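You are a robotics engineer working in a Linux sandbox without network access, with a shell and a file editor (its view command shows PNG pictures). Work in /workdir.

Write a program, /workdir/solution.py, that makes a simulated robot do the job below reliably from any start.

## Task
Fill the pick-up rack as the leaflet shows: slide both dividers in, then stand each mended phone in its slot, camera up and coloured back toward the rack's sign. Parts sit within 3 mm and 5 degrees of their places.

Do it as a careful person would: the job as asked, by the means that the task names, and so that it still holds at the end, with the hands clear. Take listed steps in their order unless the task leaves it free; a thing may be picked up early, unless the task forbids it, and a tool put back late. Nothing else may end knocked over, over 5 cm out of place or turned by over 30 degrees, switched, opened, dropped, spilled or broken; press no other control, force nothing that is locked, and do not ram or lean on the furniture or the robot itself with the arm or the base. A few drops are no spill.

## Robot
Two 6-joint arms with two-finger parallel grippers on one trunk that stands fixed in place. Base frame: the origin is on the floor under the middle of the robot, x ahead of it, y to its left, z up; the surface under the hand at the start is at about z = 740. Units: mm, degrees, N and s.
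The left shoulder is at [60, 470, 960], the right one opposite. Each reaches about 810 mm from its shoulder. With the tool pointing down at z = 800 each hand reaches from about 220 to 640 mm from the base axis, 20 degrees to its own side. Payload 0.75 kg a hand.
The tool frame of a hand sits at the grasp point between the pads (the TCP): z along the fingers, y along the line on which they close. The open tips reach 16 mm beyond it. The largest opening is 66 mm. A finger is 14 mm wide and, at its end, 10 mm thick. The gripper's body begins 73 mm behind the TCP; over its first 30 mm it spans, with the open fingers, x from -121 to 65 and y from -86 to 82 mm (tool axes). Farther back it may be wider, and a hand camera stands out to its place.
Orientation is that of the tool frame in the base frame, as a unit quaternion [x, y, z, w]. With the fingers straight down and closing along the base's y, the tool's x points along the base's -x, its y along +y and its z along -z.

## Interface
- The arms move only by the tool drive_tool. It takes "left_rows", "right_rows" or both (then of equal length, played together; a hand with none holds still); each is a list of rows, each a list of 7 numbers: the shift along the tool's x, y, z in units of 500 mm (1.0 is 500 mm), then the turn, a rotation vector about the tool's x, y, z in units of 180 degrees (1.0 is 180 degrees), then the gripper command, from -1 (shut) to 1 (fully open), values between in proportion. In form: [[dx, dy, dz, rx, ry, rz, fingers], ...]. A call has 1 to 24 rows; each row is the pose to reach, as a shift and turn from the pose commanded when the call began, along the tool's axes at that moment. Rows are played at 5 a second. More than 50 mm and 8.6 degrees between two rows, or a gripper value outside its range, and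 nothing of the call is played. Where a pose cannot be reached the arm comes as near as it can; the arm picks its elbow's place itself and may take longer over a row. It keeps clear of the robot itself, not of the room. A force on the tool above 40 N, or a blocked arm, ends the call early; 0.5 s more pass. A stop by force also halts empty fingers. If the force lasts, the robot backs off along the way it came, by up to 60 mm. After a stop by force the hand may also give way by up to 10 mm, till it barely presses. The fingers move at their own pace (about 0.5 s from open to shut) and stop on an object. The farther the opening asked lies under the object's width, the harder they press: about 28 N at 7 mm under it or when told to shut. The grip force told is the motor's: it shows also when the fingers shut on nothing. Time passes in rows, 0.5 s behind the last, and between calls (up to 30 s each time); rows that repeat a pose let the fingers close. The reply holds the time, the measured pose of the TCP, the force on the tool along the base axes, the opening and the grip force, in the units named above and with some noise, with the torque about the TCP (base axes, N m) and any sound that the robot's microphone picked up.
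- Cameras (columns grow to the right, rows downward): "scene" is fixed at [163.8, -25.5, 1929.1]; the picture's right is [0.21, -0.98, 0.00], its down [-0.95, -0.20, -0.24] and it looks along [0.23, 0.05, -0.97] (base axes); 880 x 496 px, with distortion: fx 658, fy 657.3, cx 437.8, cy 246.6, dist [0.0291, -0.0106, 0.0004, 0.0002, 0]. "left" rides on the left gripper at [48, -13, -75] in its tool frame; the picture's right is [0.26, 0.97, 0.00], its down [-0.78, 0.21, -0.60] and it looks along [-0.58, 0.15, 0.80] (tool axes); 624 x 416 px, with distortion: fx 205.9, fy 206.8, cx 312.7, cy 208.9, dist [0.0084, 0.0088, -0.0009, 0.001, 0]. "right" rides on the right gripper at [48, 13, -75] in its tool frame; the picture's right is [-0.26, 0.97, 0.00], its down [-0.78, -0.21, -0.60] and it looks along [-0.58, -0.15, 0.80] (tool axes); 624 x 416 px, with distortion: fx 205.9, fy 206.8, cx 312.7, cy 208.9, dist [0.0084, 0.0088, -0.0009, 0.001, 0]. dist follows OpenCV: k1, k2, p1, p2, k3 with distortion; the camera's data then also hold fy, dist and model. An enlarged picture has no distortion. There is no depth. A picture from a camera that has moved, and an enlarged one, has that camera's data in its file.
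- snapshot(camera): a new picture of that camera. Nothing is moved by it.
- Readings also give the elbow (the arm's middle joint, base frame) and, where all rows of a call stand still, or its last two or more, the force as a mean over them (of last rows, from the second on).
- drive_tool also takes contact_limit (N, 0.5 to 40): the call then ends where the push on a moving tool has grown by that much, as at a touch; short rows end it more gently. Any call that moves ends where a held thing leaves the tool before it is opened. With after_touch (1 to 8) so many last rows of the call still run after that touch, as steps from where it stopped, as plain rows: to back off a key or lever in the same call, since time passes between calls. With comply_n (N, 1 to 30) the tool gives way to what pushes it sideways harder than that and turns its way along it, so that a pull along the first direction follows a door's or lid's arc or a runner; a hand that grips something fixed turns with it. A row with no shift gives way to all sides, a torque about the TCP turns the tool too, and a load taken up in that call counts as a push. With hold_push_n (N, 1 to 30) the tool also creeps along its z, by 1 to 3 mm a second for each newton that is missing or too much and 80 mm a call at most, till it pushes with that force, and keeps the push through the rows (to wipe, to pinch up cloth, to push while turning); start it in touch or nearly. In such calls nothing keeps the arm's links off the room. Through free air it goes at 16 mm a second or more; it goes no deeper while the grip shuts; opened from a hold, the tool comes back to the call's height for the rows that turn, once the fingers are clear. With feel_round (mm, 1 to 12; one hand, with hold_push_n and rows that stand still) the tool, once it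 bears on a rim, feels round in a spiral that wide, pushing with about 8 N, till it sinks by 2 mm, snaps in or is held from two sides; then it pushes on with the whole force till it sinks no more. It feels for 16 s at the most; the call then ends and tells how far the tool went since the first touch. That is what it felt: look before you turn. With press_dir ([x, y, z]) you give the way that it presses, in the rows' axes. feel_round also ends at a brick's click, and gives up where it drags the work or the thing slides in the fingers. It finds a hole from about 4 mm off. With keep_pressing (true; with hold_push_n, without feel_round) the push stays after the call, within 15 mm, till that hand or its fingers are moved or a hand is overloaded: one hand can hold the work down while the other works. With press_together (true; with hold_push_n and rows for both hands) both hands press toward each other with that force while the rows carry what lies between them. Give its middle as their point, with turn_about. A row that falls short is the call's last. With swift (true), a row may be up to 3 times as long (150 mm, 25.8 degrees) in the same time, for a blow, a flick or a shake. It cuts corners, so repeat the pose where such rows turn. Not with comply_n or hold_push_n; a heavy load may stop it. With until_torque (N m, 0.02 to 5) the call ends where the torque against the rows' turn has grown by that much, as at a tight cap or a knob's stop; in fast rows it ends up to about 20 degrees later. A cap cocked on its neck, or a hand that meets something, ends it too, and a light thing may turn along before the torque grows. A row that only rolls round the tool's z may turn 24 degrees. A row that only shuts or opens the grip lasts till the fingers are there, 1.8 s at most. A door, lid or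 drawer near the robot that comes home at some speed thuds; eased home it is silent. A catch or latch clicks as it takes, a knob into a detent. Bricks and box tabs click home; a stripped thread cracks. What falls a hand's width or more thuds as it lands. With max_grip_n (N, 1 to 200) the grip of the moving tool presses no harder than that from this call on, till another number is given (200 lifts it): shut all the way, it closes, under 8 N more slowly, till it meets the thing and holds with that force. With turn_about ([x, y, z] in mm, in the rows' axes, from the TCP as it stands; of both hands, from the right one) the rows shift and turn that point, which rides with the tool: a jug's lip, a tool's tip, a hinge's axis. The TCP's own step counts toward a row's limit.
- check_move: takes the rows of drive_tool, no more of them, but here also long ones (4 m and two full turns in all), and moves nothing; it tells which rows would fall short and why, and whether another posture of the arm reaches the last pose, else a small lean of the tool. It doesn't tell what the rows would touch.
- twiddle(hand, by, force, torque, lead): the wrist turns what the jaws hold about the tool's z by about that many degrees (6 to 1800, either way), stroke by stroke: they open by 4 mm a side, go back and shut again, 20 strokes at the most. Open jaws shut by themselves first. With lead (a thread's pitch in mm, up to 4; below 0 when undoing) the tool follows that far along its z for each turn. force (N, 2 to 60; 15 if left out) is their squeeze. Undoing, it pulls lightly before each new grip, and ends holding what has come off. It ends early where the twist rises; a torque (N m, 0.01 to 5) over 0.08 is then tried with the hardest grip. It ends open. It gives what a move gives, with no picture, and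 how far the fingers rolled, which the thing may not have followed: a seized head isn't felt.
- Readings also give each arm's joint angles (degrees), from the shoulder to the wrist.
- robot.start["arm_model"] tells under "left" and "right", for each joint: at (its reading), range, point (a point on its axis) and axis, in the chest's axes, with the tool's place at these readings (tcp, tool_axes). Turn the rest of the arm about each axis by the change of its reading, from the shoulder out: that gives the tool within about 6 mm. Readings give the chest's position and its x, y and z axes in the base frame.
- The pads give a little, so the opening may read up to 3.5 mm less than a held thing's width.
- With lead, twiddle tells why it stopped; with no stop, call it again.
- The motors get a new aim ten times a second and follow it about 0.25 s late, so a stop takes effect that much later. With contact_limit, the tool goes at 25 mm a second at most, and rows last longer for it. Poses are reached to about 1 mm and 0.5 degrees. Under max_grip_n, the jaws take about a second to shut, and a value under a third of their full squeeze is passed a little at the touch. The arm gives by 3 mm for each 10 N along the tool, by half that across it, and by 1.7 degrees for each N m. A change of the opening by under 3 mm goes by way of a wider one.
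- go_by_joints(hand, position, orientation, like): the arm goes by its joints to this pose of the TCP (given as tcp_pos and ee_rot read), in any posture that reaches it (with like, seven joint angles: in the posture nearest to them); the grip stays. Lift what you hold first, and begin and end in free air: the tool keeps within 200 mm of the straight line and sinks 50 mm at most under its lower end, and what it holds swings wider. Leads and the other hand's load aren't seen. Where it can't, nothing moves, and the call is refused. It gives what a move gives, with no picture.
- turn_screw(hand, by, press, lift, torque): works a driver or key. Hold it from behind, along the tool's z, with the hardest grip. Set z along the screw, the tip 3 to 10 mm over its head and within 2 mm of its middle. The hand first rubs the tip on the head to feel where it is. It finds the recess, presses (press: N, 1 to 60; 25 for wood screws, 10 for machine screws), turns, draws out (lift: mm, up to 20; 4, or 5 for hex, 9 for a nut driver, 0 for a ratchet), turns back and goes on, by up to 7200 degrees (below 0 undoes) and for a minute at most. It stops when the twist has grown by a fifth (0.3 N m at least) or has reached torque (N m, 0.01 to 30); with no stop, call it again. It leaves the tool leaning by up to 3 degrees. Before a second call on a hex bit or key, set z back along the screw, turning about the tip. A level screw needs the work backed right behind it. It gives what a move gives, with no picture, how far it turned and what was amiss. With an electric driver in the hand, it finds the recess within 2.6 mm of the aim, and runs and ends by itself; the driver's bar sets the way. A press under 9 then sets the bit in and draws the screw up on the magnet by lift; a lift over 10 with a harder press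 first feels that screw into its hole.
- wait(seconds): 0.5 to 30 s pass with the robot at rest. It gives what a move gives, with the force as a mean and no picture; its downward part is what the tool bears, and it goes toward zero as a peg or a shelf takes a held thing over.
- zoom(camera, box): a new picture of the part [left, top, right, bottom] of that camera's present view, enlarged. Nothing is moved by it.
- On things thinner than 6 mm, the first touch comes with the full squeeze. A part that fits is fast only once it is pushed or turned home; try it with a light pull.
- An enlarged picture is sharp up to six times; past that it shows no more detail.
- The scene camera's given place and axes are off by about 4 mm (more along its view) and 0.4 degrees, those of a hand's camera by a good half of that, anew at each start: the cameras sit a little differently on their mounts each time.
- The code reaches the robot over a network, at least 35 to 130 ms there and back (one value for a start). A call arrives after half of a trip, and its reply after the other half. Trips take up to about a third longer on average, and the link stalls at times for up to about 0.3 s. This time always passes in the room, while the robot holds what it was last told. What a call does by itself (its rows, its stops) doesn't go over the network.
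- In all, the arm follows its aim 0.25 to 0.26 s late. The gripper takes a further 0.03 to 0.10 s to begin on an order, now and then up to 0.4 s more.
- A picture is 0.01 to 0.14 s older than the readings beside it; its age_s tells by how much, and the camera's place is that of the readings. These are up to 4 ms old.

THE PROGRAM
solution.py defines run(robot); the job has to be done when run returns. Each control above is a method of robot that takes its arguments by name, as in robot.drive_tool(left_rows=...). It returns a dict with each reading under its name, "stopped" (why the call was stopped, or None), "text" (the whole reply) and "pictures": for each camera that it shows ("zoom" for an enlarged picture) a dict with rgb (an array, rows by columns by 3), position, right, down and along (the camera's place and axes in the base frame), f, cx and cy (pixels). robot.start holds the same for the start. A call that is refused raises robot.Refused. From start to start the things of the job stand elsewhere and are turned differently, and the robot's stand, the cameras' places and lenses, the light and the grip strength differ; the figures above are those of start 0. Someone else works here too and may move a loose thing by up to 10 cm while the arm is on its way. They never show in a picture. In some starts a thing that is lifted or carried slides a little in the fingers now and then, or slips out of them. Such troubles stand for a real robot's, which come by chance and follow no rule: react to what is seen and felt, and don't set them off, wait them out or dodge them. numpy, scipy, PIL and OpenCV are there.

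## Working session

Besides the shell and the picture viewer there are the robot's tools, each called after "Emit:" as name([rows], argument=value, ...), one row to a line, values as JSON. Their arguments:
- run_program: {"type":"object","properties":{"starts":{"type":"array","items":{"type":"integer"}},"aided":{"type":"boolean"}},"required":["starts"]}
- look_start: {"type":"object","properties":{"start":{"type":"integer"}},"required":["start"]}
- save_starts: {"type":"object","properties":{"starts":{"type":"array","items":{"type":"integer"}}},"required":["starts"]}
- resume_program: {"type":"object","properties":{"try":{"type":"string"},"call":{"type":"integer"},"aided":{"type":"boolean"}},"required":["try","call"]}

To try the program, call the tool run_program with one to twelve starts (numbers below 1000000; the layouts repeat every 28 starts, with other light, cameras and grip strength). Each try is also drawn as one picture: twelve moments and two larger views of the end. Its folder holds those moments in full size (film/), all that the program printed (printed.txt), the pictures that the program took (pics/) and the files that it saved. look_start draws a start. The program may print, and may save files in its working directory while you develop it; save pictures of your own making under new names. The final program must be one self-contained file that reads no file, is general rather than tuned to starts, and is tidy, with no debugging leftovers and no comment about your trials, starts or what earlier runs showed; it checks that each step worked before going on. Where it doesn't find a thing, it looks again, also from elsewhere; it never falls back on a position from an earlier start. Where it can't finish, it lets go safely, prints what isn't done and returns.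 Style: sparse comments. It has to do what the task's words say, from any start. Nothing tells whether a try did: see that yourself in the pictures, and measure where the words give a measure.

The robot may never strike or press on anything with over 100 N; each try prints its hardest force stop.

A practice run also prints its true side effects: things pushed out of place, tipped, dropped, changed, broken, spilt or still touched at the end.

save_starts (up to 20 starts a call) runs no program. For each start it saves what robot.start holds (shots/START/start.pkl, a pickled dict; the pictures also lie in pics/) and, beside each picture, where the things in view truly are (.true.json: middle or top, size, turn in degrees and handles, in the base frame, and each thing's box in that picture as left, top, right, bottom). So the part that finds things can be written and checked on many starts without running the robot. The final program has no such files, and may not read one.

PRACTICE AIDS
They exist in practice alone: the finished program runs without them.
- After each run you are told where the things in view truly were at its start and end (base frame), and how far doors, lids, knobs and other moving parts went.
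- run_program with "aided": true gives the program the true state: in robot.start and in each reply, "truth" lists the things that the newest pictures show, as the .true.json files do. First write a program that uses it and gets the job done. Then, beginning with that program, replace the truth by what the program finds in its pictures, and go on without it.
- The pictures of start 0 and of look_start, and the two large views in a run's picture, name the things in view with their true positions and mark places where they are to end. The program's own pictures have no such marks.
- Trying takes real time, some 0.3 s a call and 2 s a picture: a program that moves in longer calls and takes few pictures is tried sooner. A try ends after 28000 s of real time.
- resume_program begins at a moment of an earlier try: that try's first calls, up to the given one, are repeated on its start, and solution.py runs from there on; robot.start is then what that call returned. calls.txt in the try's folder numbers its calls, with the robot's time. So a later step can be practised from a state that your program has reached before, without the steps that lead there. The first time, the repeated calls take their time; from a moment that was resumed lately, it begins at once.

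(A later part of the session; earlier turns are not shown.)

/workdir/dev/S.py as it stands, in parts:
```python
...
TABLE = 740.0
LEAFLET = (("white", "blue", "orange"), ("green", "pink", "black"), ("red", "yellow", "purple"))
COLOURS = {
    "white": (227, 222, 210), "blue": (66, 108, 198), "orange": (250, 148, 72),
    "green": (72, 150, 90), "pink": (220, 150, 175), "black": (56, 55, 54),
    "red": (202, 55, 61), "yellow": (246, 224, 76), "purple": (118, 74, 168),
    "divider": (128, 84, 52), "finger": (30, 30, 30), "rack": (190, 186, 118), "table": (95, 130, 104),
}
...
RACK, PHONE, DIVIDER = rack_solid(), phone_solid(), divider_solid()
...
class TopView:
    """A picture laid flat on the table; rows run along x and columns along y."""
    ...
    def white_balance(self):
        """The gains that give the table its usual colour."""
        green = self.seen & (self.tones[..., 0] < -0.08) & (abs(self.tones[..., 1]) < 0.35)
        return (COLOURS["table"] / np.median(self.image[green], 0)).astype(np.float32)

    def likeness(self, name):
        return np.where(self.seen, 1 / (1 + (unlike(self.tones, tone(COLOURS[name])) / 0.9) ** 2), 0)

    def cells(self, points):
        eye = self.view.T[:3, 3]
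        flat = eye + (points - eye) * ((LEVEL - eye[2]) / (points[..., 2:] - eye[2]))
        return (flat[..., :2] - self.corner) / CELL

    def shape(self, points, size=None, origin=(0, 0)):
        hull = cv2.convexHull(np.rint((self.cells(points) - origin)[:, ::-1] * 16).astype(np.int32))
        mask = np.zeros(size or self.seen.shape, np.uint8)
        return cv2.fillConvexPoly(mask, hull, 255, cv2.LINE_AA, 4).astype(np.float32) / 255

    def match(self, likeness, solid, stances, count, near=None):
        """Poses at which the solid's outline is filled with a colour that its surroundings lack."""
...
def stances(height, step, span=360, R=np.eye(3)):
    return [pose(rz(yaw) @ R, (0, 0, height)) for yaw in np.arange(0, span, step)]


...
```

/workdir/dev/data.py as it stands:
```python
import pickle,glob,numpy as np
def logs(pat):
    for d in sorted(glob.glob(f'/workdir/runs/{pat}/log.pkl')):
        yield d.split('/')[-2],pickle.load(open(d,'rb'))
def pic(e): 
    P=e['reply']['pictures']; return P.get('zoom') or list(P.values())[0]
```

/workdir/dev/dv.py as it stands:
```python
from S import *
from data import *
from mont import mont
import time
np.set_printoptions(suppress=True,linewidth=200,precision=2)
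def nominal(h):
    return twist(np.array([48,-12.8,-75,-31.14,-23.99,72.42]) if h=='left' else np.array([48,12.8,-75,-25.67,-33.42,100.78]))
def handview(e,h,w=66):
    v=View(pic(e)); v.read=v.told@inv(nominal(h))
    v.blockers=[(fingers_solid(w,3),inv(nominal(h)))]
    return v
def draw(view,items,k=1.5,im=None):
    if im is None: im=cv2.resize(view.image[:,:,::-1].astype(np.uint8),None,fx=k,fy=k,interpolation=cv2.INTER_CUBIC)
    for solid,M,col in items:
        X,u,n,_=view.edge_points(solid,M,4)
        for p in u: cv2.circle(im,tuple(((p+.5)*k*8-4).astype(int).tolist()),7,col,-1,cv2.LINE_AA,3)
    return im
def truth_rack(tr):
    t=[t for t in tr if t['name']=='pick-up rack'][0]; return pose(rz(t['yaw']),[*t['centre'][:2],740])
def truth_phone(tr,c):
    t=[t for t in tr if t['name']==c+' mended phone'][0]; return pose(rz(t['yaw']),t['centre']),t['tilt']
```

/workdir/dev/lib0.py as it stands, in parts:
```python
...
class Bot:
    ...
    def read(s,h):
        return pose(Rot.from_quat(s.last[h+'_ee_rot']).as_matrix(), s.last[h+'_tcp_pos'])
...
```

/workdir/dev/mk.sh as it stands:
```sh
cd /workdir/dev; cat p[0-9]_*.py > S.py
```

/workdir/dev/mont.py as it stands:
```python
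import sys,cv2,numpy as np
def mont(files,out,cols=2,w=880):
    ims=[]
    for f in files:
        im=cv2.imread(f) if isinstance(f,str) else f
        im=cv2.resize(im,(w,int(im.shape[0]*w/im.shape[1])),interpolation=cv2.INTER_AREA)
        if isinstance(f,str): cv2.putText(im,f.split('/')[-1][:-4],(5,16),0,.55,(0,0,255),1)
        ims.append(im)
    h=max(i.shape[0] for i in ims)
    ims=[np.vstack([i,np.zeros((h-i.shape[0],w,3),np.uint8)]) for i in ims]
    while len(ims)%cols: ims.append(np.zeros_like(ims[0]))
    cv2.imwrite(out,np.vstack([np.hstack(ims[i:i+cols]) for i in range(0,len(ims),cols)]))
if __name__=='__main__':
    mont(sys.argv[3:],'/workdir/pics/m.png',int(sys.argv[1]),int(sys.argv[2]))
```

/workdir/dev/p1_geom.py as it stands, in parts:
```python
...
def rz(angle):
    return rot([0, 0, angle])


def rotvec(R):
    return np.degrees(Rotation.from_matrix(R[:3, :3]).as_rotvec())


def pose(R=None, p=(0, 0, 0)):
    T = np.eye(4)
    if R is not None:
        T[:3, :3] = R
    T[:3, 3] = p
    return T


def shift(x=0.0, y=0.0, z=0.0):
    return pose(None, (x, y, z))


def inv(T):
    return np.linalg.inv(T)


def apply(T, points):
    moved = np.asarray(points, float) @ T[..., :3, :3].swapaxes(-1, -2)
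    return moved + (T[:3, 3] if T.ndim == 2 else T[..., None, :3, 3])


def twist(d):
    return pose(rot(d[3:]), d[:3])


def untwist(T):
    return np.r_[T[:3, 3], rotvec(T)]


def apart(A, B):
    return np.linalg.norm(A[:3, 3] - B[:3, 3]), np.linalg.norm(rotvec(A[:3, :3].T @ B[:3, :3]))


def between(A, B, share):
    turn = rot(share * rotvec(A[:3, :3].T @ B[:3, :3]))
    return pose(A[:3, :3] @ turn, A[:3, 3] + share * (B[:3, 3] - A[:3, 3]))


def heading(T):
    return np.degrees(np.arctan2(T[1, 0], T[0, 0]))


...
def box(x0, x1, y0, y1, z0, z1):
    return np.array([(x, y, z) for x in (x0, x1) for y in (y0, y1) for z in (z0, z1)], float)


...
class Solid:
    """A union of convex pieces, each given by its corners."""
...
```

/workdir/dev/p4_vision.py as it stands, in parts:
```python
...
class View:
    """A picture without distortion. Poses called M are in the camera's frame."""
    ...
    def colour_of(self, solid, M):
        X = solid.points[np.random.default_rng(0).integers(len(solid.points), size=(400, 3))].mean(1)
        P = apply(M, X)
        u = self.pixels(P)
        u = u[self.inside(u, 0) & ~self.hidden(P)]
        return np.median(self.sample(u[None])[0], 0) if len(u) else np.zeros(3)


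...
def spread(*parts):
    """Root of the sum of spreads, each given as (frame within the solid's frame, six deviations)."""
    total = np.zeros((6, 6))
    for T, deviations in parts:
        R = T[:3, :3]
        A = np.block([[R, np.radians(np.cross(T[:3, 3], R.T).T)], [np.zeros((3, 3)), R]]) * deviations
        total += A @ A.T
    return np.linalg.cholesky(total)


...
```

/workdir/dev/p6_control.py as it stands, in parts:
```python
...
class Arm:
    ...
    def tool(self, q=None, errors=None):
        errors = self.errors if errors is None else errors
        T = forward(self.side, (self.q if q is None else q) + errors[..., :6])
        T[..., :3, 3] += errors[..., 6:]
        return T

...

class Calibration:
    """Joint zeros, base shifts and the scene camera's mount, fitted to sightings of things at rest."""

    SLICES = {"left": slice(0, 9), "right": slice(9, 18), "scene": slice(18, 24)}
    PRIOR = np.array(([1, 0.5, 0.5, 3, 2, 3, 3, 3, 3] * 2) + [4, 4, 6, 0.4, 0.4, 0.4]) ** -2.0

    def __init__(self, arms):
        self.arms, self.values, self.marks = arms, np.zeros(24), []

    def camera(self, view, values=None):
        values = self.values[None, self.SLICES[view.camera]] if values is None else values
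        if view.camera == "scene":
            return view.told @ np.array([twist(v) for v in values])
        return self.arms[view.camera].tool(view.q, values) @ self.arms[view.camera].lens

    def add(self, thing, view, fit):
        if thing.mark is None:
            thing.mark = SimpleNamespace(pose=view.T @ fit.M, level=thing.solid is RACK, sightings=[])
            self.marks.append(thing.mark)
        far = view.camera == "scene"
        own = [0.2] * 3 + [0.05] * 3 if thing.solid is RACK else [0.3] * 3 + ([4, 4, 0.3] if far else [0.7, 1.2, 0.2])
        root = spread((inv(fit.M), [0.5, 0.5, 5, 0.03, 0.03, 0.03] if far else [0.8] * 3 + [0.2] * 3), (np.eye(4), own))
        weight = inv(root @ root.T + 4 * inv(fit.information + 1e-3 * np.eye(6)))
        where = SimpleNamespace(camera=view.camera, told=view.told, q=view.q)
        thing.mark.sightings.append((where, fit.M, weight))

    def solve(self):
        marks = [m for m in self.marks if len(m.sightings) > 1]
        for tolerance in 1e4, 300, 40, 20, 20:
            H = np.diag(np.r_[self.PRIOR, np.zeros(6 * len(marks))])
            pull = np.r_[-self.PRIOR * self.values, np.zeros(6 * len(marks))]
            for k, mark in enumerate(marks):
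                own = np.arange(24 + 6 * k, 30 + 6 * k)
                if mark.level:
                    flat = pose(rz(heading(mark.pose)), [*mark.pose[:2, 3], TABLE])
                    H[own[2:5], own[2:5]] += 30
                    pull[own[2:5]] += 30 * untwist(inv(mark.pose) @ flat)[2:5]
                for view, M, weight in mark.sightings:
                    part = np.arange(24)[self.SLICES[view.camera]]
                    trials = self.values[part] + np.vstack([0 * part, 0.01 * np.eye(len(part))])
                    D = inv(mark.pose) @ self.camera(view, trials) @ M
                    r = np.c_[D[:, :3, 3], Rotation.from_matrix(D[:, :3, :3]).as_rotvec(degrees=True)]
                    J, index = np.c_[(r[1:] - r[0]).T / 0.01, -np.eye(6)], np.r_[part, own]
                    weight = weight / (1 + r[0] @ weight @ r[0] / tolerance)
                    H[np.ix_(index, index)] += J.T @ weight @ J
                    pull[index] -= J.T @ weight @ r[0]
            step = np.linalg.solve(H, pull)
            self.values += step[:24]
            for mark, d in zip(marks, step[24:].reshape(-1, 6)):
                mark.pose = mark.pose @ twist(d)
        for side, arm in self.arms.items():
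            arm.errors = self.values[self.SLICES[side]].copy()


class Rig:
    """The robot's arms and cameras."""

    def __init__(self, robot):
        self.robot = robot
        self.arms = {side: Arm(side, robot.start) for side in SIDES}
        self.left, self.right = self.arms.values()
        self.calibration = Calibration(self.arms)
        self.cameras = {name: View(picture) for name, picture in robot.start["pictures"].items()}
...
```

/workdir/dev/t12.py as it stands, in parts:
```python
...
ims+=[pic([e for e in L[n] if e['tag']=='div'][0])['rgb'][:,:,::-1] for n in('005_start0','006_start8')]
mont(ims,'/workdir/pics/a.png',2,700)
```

View /workdir/start0/pics/000_scene.png

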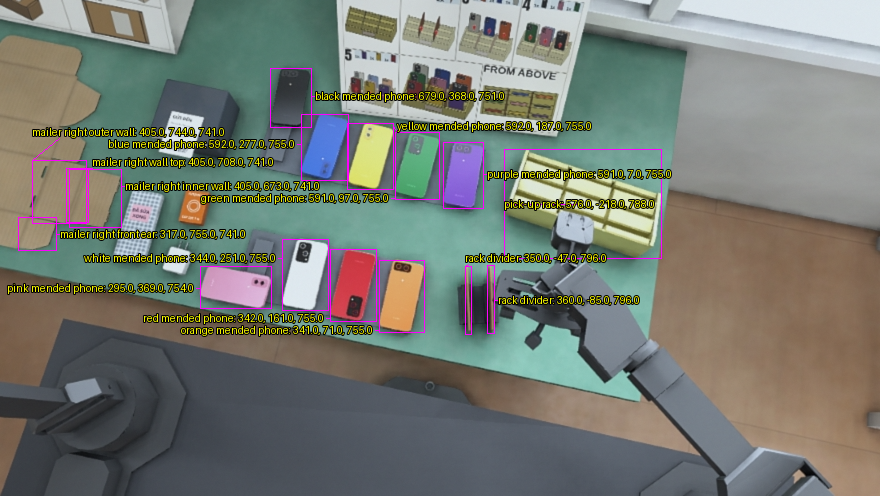

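```bash
cd /workdir; cat shots/0/pics/000_scene.true.json | head -c 2500; echo; ls pics | head -50; ls runs/006_start5 runs/006_start5/pics | head -80; cat runs/006_start5/calls.txt | head -20
```

```text
{"time_s": 0.0, "things": [{"name": "pick-up rack", "centre": [576.0, -218.0, 788.0], "size": [258.0, 116.0, 97.0], "yaw": 83.0, "tilt": 0, "foot_top_z": [740.0, 837.0], "box": [504, 149, 661, 258]}, {"name": "rack divider", "centre": [350.0, -47.0, 796.0], "size": [3.0, 105.0, 104.0], "yaw": -76.0, "tilt": 2, "foot_top_z": [744.0, 848.0], "box": [465, 266, 471, 334]}, {"name": "rack divider", "centre": [360.0, -85.0, 796.0], "size": [3.0, 105.0, 104.0], "yaw": -76.0, "tilt": 2, "foot_top_z": [744.0, 848.0], "box": [487, 265, 494, 333]}, {"name": "white mended phone", "centre": [344.0, 251.0, 755.0], "size": [59.0, 125.0, 8.0], "yaw": -89.0, "tilt": 0, "foot_top_z": [751.0, 759.0], "box": [282, 239, 328, 310]}, {"name": "blue mended phone", "centre": [592.0, 277.0, 755.0], "size": [59.0, 125.0, 8.0], "yaw": 87.0, "tilt": 0, "foot_top_z": [751.0, 759.0], "box": [301, 114, 348, 180]}, {"name": "orange mended phone", "centre": [341.0, 71.0, 755.0], "size": [59.0, 125.0, 8.0], "yaw": -90.0, "tilt": 0, "foot_top_z": [751.0, 759.0], "box": [379, 260, 424, 332]}, {"name": "green mended phone", "centre": [591.0, 97.0, 755.0], "size": [59.0, 125.0, 8.0], "yaw": -92.0, "tilt": 0, "foot_top_z": [751.0, 759.0], "box": [395, 132, 439, 199]}, {"name": "pink mended phone", "centre": [295.0, 369.0, 754.0], "size": [59.0, 125.0, 8.0], "yaw": 180.0, "tilt": 9, "foot_top_z": [740.0, 767.0], "box": [200, 266, 271, 308]}, {"name": "black mended phone", "centre": [679.0, 368.0, 751.0], "size": [59.0, 125.0, 8.0], "yaw": -83.0, "tilt": 6, "foot_top_z": [740.0, 762.0], "box": [270, 68, 311, 127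]}, {"name": "red mended phone", "centre": [342.0, 161.0, 755.0], "size": [59.0, 125.0, 8.0], "yaw": 90.0, "tilt": 0, "foot_top_z": [751.0, 759.0], "box": [330, 249, 376, 321]}, {"name": "yellow mended phone", "centre": [592.0, 187.0, 755.0], "size": [59.0, 125.0, 8.0], "yaw": -92.0, "tilt": 0, "foot_top_z": [751.0, 759.0], "box": [347, 123, 393, 189]}, {"name": "purple mended phone", "centre": [591.0, 7.0, 755.0], "size": [59.0, 125.0, 8.0], "yaw": -88.0, "tilt": 0, "foot_top_z": [751.0, 759.0], "box": [443, 142, 483, 208]}, {"name": "mailer right front ear", "centre": [317.0, 755.0, 741.0], "handles": [[321.0, 736.0, 741.0]], "moves": "turns", "axis": [-1.0, 0.0, 0.0], "pivot": [315.0, 780.0, 741.0], "now": -0.0, "shut_open": [90.0, 0.0], "box": [18, 217, 56, 250]}, {"name": "mailer right wall top", "centre": [405.0, 708.0, 741.0], "moves": "turns", "axis": [-1.0, 0.0, 0.0], "pivot": [405
a.png
b.png
m.png
m0.png
m12.png
m4.png
m8.png
runs/006_start5:
calls.txt
film
film.png
log.pkl
pics
printed.txt
solution.py

runs/006_start5/pics:
000_left.json
000_left.png
000_right.json
000_right.png
000_scene.json
000_scene.png
005_scene.json
005_scene.png
006_zoom.json
006_zoom.png
007_zoom.json
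007_zoom.png
008_zoom.json
008_zoom.png
009_zoom.json
009_zoom.png
010_zoom.json
010_zoom.png
011_zoom.json
011_zoom.png
014_zoom.json
014_zoom.png
019_zoom.json
019_zoom.png
024_zoom.json
024_zoom.png
029_zoom.json
029_zoom.png
033_zoom.json
033_zoom.png
038_zoom.json
038_zoom.png
043_zoom.json
043_zoom.png
048_zoom.json
048_zoom.png
050_zoom.json
050_zoom.png
052_zoom.json
052_zoom.png
055_zoom.json
055_zoom.png
057_zoom.json
057_zoom.png
062_zoom.json
062_zoom.png
067_zoom.json
067_zoom.png
069_zoom.json
069_zoom.png
072_zoom.json
072_zoom.png
074_zoom.json
074_zoom.png
076_zoom.json
076_zoom.png
079_zoom.json
079_zoom.png
081_zoom.json
081_zoom.png
1 1.0 s drive_tool
2 3.7 s go_by_joints
3 5.9 s go_by_joints
4 6.0 s snapshot
5 6.1 s zoom
6 6.2 s zoom
7 6.3 s zoom
8 6.4 s zoom
9 6.5 s zoom
10 6.6 s zoom
11 9.2 s go_by_joints
12 10.4 s drive_tool
13 10.5 s zoom
14 11.7 s drive_tool
15 13.3 s go_by_joints
16 14.4 s drive_tool
17 14.5 s zoom
18 15.7 s drive_tool
19 16.9 s go_by_joints
20 18.0 s drive_tool
```

```bash
cd /workdir/dev; python3 -c "
from mont import mont
P='/workdir/runs/006_start5/pics/'
mont([P+n+'_zoom.png' for n in ('006','010','011','014','052','055')],'/workdir/pics/m.png',2,800)"
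```

```text
(no output)
```

View /workdir/pics/m.png

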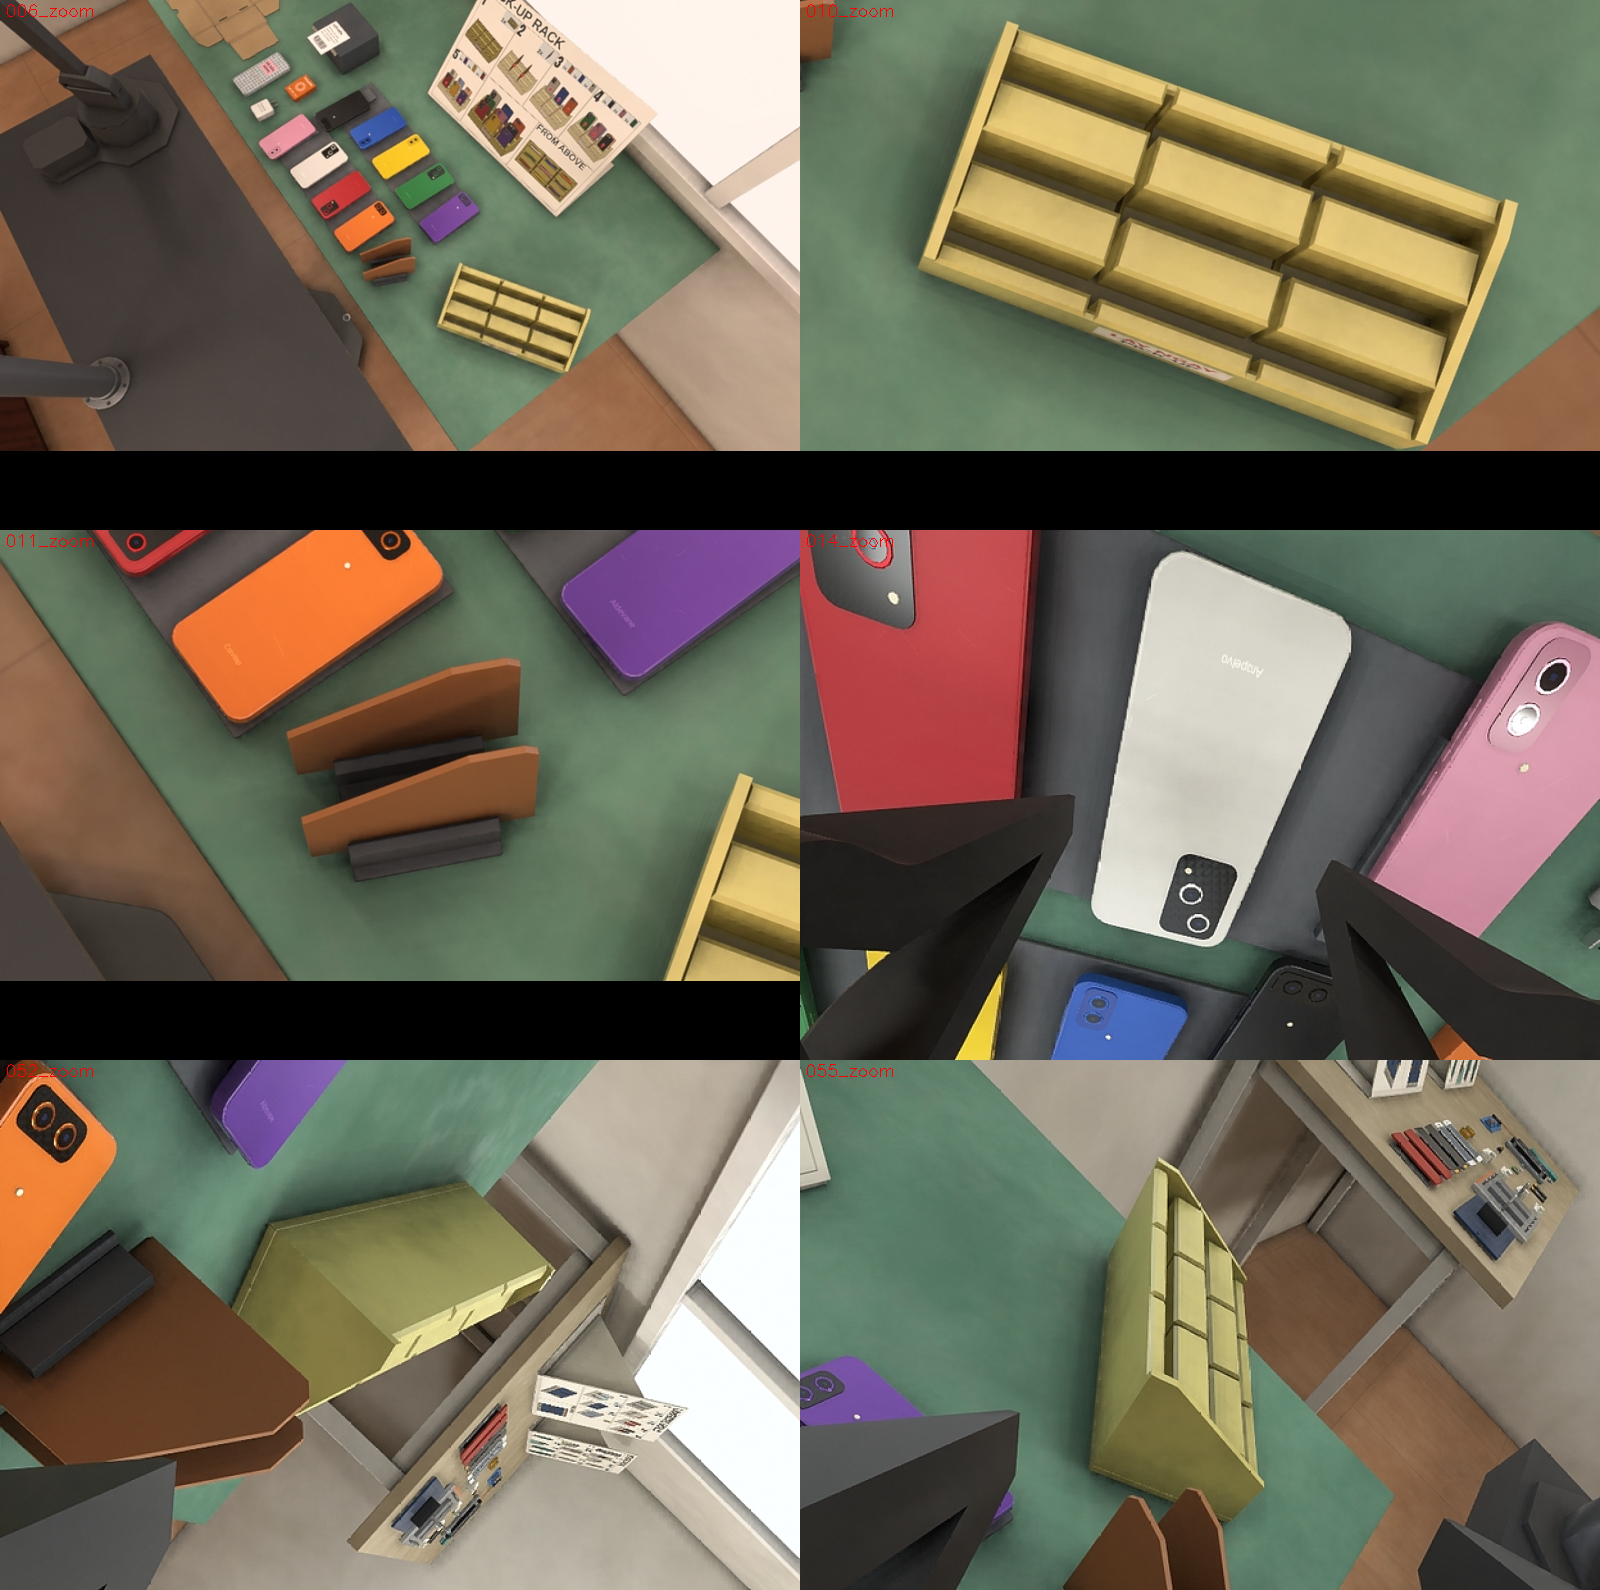

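```bash
cd /workdir/dev; sh mk.sh; cat > t13.py <<'E'
from dv import *
ims=[]
for n,l in logs('00[56]*'):
    p=pic([e for e in l if e['tag']=='all'][0])
    g=TopView(View(p)).white_balance(); v=View(p,g); top=TopView(v)
    im=np.clip((top.image*top.seen[...,None])[::-1,::-1,::-1],0,255).astype(np.uint8).copy()
    cv2.putText(im,n,(5,245),0,.5,(0,0,255),1)
    ims.append(im)
    print(n,sorted({t['name'] for t in l[0]['reply']['truth'] if 'phone' not in t['name'] and 'mailer' not in t['name']}), v.T[:3,3])
mont(ims,'/workdir/pics/a.png',3,640)
E
python3 t13.py
```

```text
005_start0 ['pick-up rack', 'rack divider'] [ 163.8  -25.5 1929.1]
005_start2 ['pick-up rack', 'rack divider'] [ 103.9  -62.  1804.3]
005_start3 ['pick-up rack', 'rack divider'] [ 160.4  320.8 1792.4]
005_start4 ['pick-up rack', 'rack divider'] [ 273.3  112.9 1820.1]
006_start10 ['pick-up rack', 'rack divider'] [ 276.4 -250.8 1833.1]
006_start11 ['pick-up rack', 'rack divider'] [ 240.3 -426.7 1807.5]
006_start13 ['pick-up rack', 'rack divider'] [ 293.6   29.  1808.9]
006_start5 ['pick-up rack', 'rack divider'] [ 203.  -334.4 1785.4]
006_start7 ['pick-up rack', 'rack divider'] [ 200.8   84.  1794.9]
006_start8 ['pick-up rack', 'rack divider'] [ -13.2  231.7 2144.4]
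```

View /workdir/pics/a.png

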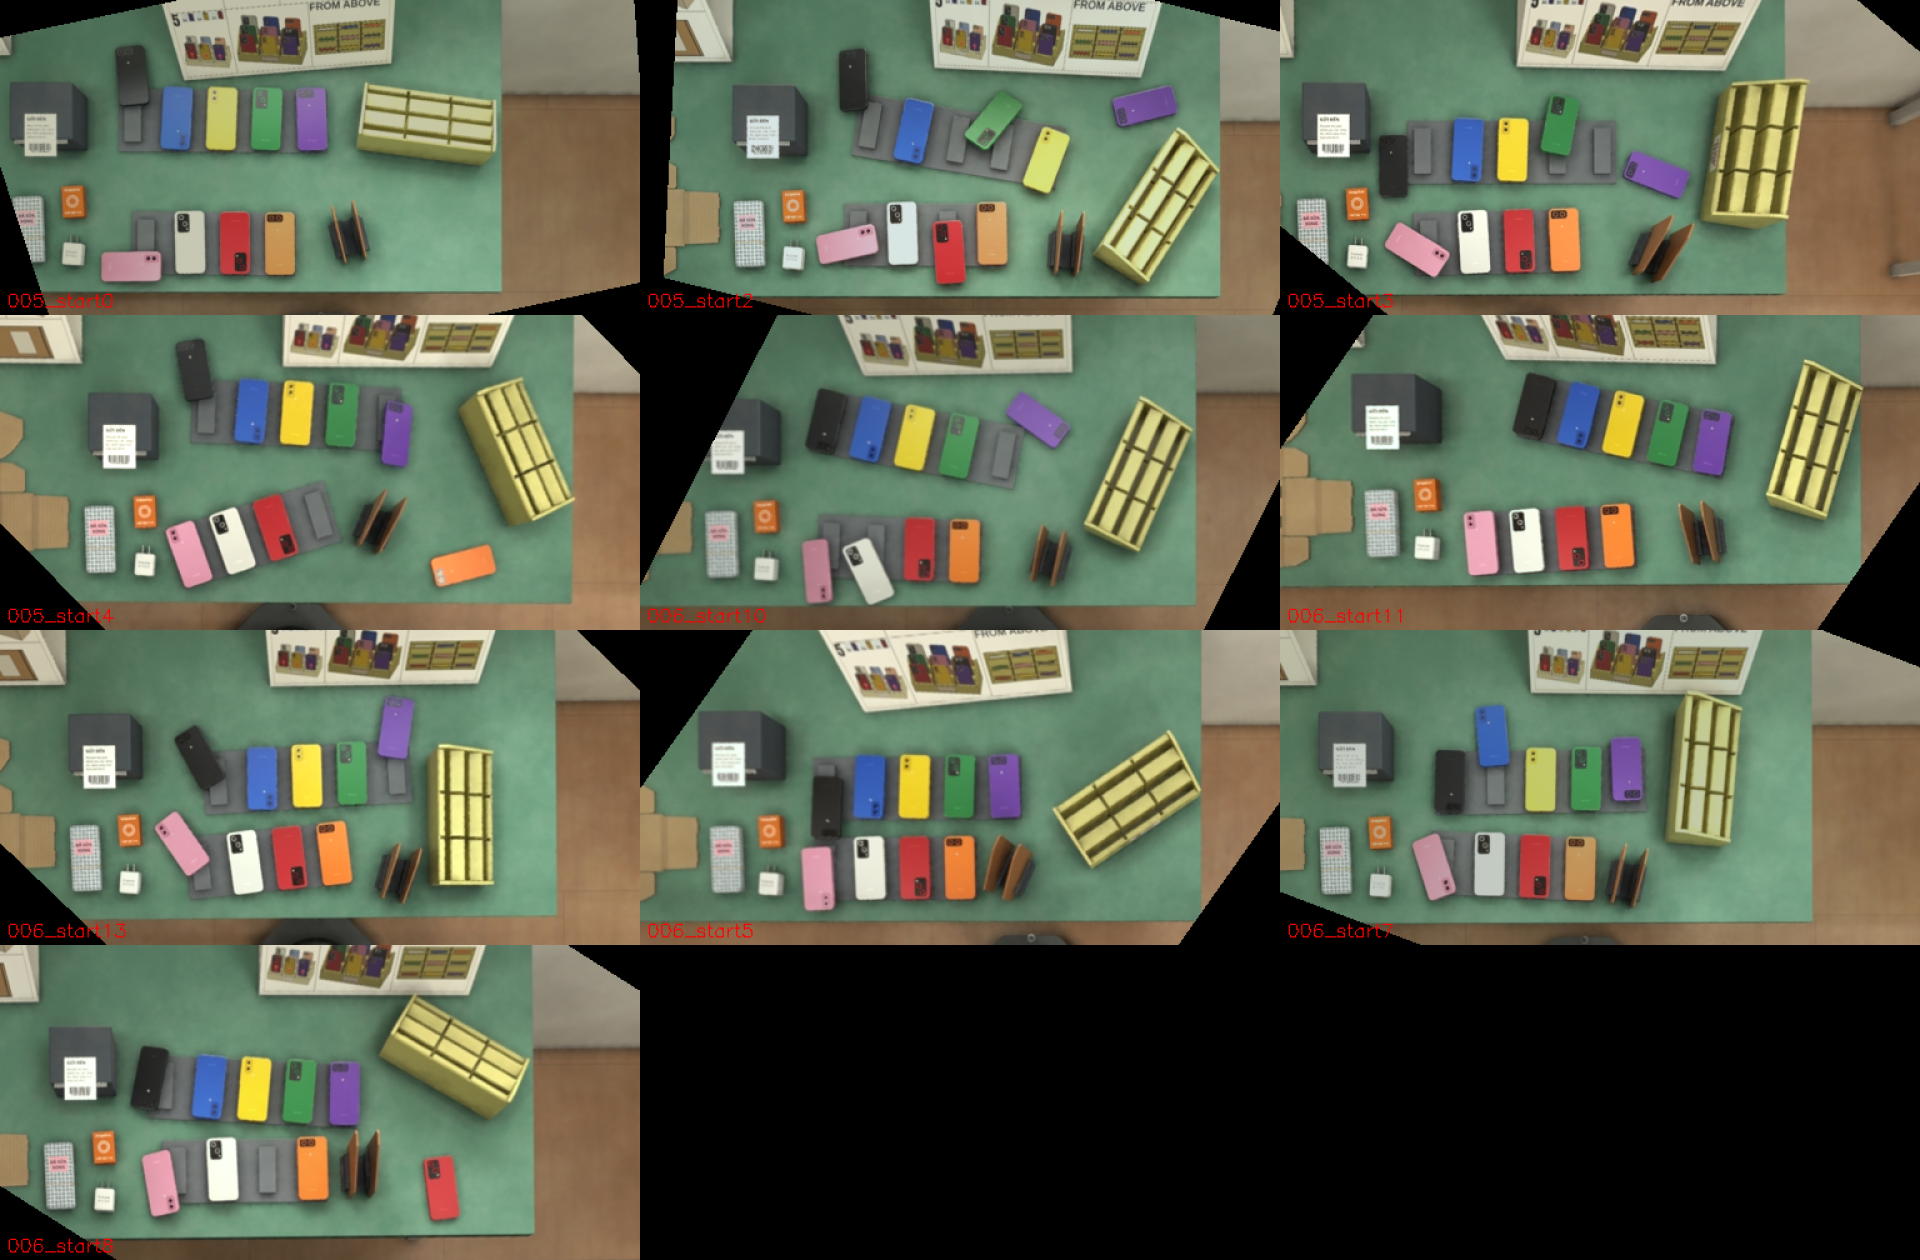

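```bash
cd /workdir/dev; python3 - <<'E'
import re
s=open('p4_vision.py').read()
s=s.replace('''    """Root of the sum of spreads, each given as (frame within the solid's frame, six deviations)."""''','''    """Root of the sum of spreads, each given as (frame within the solid's frame, six deviations or a root)."""''')
s=s.replace('''np.zeros((3, 3)), R]]) * deviations
''','''np.zeros((3, 3)), R]])
        A = A @ (np.diag(deviations) if np.ndim(deviations) == 1 else deviations)
''')
open('p4_vision.py','w').write(s)

s=open('p1_geom.py').read()
s=s.replace('''def untwist(T):
    return np.r_[T[:3, 3], rotvec(T)]''','''def untwist(T):
    return np.concatenate([T[..., :3, 3], rotvec(T)], -1)''')
s=s.replace("Rotation.from_matrix(R[:3, :3])","Rotation.from_matrix(R[..., :3, :3])")
open('p1_geom.py','w').write(s)

s=open('p6_control.py').read()
a=s.index('class Calibration:'); b=s.index('class Rig:')
s=s[:a]+'''class Calibration:
    """Joint zeros, base shifts and the scene camera's mount, fitted to sightings of things at rest."""

    PARTS = {"left": np.arange(9), "right": np.arange(9, 18), "scene": np.arange(18, 24)}
    PRIOR = np.array(([1, 0.5, 0.5, 3, 2, 3, 3, 3, 3] * 2) + [4, 4, 6, 0.4, 0.4, 0.4]) ** -2.0

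    def __init__(self, arms):
        self.arms, self.values, self.marks = arms, np.zeros(24), []
        self.covariance = np.diag(1 / self.PRIOR)

    def camera(self, view, values=None):
        values = self.values[None, self.PARTS[view.camera]] if values is None else values
        if view.camera == "scene":
            return view.told @ np.array([twist(v) for v in values])
        return self.arms[view.camera].tool(view.q, values) @ self.arms[view.camera].lens

    def slopes(self, view, before, after):
        """The twist of before @ camera @ after, and how it changes with the camera's values."""
        part = self.PARTS[view.camera]
        r = untwist(before @ self.camera(view, self.values[part] + np.vstack([0 * part, 0.01 * np.eye(len(part))])) @ after)
        return r[0], (r[1:] - r[0]).T / 0.01

    def doubt(self, view):
        """Root of the spread of a camera's pose, in its own frame."""
        J, part = self.slopes(view, inv(view.T), np.eye(4))[1], self.PARTS[view.camera]
        rest = [0.1, 0.01] if view.camera == "scene" else [0.8, 0.25]
        return np.linalg.cholesky(J @ self.covariance[np.ix_(part, part)] @ J.T + np.diag(np.repeat(rest, 3) ** 2))

    def add(self, thing, view, fit):
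        if thing.mark is None:
            thing.mark = SimpleNamespace(pose=view.T @ fit.M, level=thing.solid is RACK, sightings=[])
            self.marks.append(thing.mark)
        far = view.camera == "scene"
        own = [0.2] * 3 + [0.05] * 3 if thing.solid is RACK else [0.3] * 3 + ([4, 4, 0.3] if far else [0.7, 1.2, 0.2])
        root = spread((inv(fit.M), [0.5, 0.5, 5, 0.03, 0.03, 0.03] if far else [0.8] * 3 + [0.2] * 3), (np.eye(4), own))
        weight = inv(root @ root.T + 4 * inv(fit.information + 1e-3 * np.eye(6)))
        where = SimpleNamespace(camera=view.camera, told=view.told, q=view.q)
        thing.mark.sightings.append((where, fit.M, weight))

    def solve(self):
        marks = [m for m in self.marks if m.level or len(m.sightings) > 1]
        for tolerance in 1e4, 300, 40, 20, 20:
            H = np.diag(np.r_[self.PRIOR, np.zeros(6 * len(marks))])
            pull = np.r_[-self.PRIOR * self.values, np.zeros(6 * len(marks))]
            for k, mark in enumerate(marks):
                own = np.arange(24 + 6 * k, 30 + 6 * k)
                if mark.level:
                    flat = pose(rz(heading(mark.pose)), [*mark.pose[:2, 3], TABLE])
                    H[own[2:5], own[2:5]] += 30
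                    pull[own[2:5]] += 30 * untwist(inv(mark.pose) @ flat)[2:5]
                for view, M, weight in mark.sightings:
                    r, J = self.slopes(view, inv(mark.pose), M)
                    J, index = np.c_[J, -np.eye(6)], np.r_[self.PARTS[view.camera], own]
                    weight = weight / (1 + r @ weight @ r / tolerance)
                    H[np.ix_(index, index)] += J.T @ weight @ J
                    pull[index] -= J.T @ weight @ r
            step = np.linalg.solve(H, pull)
            self.values += step[:24]
            for mark, d in zip(marks, step[24:].reshape(-1, 6)):
                mark.pose = mark.pose @ twist(d)
        self.covariance = inv(H)[:24, :24]
        for side, arm in self.arms.items():
            arm.errors = self.values[self.PARTS[side]]


'''+s[b:]
open('p6_control.py','w').write(s)
E
cat > t14.py <<'E'
from dv import *
PRINTER=Solid([box(-62,62,-58,58,0,92)])
ims=[]
for n,l in logs('00[56]*'):
    tr=l[0]['reply']['truth']
    p=pic([e for e in l if e['tag']=='all'][0])
    g=TopView(View(p)).white_balance(); v=View(p,g); top=TopView(v)
    known=top.shape(apply(truth_rack(tr),RACK.points))
    for c in sum(LEAFLET,()): known+=top.shape(apply(truth_phone(tr,c)[0],PHONE.points))
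    free=cv2.dilate(known,np.ones((5,5)))==0
    green=top.likeness('table')>0.4
    front=top.points[np.argmax(green.sum(1)>60),0,0]; right=top.points[0,np.argmax(green.sum(0)>25),1]
    on=(top.points[...,0]>front)&(top.points[...,1]>right)
    paper=(top.likeness('white')>0.3)&free&on&(top.points[...,1]>right+10)
    k,lab,st,_=cv2.connectedComponentsWithStats(paper.astype(np.uint8))
    im=np.clip((top.image*top.seen[...,None])[:,:,::-1],0,255).astype(np.uint8).copy()
    im[~on]//=2
    for i in range(1,k):
        P=top.points[lab==i]
        if P[:,0].max()>760 and len(P)>60:
            cv2.polylines(im,[cv2.convexHull(np.argwhere(lab==i)[:,::-1].astype(np.int32))],True,(0,0,255),1)
    COLOURS['printer']=(55,60,66)
    L=np.maximum(top.likeness('printer'),top.likeness('white'))*free*on
    c=top.match(L,PRINTER,stances(740,15,180),2)
    print(n,front,right,[(round(s,2),T[:2,3],round(heading(T))) for s,T in c],v.colour_of(PRINTER,inv(v.T)@c[0][1]))
    cv2.polylines(im,[cv2.convexHull(top.cells(apply(c[0][1],PRINTER.points))[:,::-1].astype(np.int32))],True,(255,0,255),1)
    # stand
    D=[pose(rz(t['yaw']),[*t['centre'][:2],744]) for t in tr if t['name']=='rack divider']
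    PAIR=Solid([box(-30,30,-42,42,0,24),apply(shift(-20),DIVIDER.points*[1,.8,.7]),apply(shift(20),DIVIDER.points*[1,.8,.7])])
    free&=cv2.dilate(top.shape(apply(c[0][1],PRINTER.points)),np.ones((9,9)))==0
    L=np.maximum(top.likeness('divider'),0.7*top.likeness('finger'))*free*on
    c=top.match(L,PAIR,stances(740,20),3)
    print('    ',[(round(s,2),np.round(apart(T,between(*D,.5)))) for s,T in c])
    ims.append(np.vstack([im[::-1,::-1],np.dstack([L[::-1,::-1]*255]*3).astype(np.uint8)]))
mont(ims,'/workdir/pics/a.png',4,400)
E
sh mk.sh; python3 t14.py
```

```text
005_start0 245.0 -362.5 [(np.float32(0.33), array([577.5, 532.5]), 0), (np.float32(0.3), array([775., 235.]), 105)] [75.51 81.86 79.47]
     [(np.float32(0.28), array([560., 156.])), (np.float32(0.26), array([ 10., 176.])), (np.float32(0.12), array([423.,  76.]))]
005_start2 235.0 -520.0 [(np.float32(0.42), array([735. , 507.5]), 90), (np.float32(0.38), array([735.,  -5.]), 90)] [179.21 177.96 156.5 ]
     [(np.float32(0.25), array([547., 173.])), (np.float32(0.24), array([ 11., 173.])), (np.float32(0.14), array([419., 107.]))]
005_start3 240.0 -370.0 [(np.float32(0.33), array([575. , 552.5]), 0), (np.float32(0.31), array([742.5, 105. ]), 90)] [76.6  82.33 80.02]
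     [(np.float32(0.44), array([15.,  7.])), (np.float32(0.21), array([602., 173.])), (np.float32(0.14), array([430.,  93.]))]
005_start4 255.0 -505.0 [(np.float32(0.37), array([587.5, 405. ]), 0), (np.float32(0.28), array([755.,  15.]), 90)] [79.01 84.95 82.94]
     [(np.float32(0.3), array([ 14., 173.])), (np.float32(0.3), array([809., 113.])), (np.float32(0.26), array([477., 167.]))]
006_start10 247.5 -470.0 [(np.float32(0.37), array([570. , 422.5]), 90), (np.float32(0.3), array([750., 150.]), 90)] [71.16 77.42 77.94]
     [(np.float32(0.35), array([572., 155.])), (np.float32(0.32), array([5., 5.])), (np.float32(0.18), array([746.,   5.]))]
006_start11 290.0 -520.0 [(np.float32(0.25), array([397.5, 385. ]), 90), (np.float32(0.25), array([627.5, 380. ]), 90)] [ 95.66 127.58 101.51]
     [(np.float32(0.39), array([13.,  3.])), (np.float32(0.19), array([823.,  17.])), (np.float32(0.18), array([483.,  97.]))]
006_start13 252.5 -472.5 [(np.float32(0.32), array([572.5, 432.5]), 105), (np.float32(0.3), array([765. ,  42.5]), 90)] [ 78.44 100.03  82.11]
     [(np.float32(0.3), array([11.,  5.])), (np.float32(0.28), array([536., 175.])), (np.float32(0.22), array([859., 105.]))]
006_start5 247.5 -482.5 [(np.float32(0.32), array([780. , 177.5]), 120), (np.float32(0.28), array([577.5, 412.5]), 90)] [224.21 225.27 202.19]
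     [(np.float32(0.49), array([13.,  5.])), (np.float32(0.32), array([476., 145.])), (np.float32(0.17), array([655.,  15.]))]
006_start7 245.0 -422.5 [(np.float32(0.35), array([752.5,  80. ]), 90), (np.float32(0.33), array([577.5, 497.5]), 90)] [133.45 133.66  96.97]
     [(np.float32(0.32), array([  6., 178.])), (np.float32(0.26), array([498., 178.])), (np.float32(0.2), array([671., 178.]))]
006_start8 242.5 -427.5 [(np.float32(0.33), array([577.5, 487.5]), 90), (np.float32(0.27), array([375., 115.]), 165)] [82.28 95.23 89.39]
     [(np.float32(0.34), array([13.,  8.])), (np.float32(0.26), array([687., 168.])), (np.float32(0.24), array([506., 168.]))]
```

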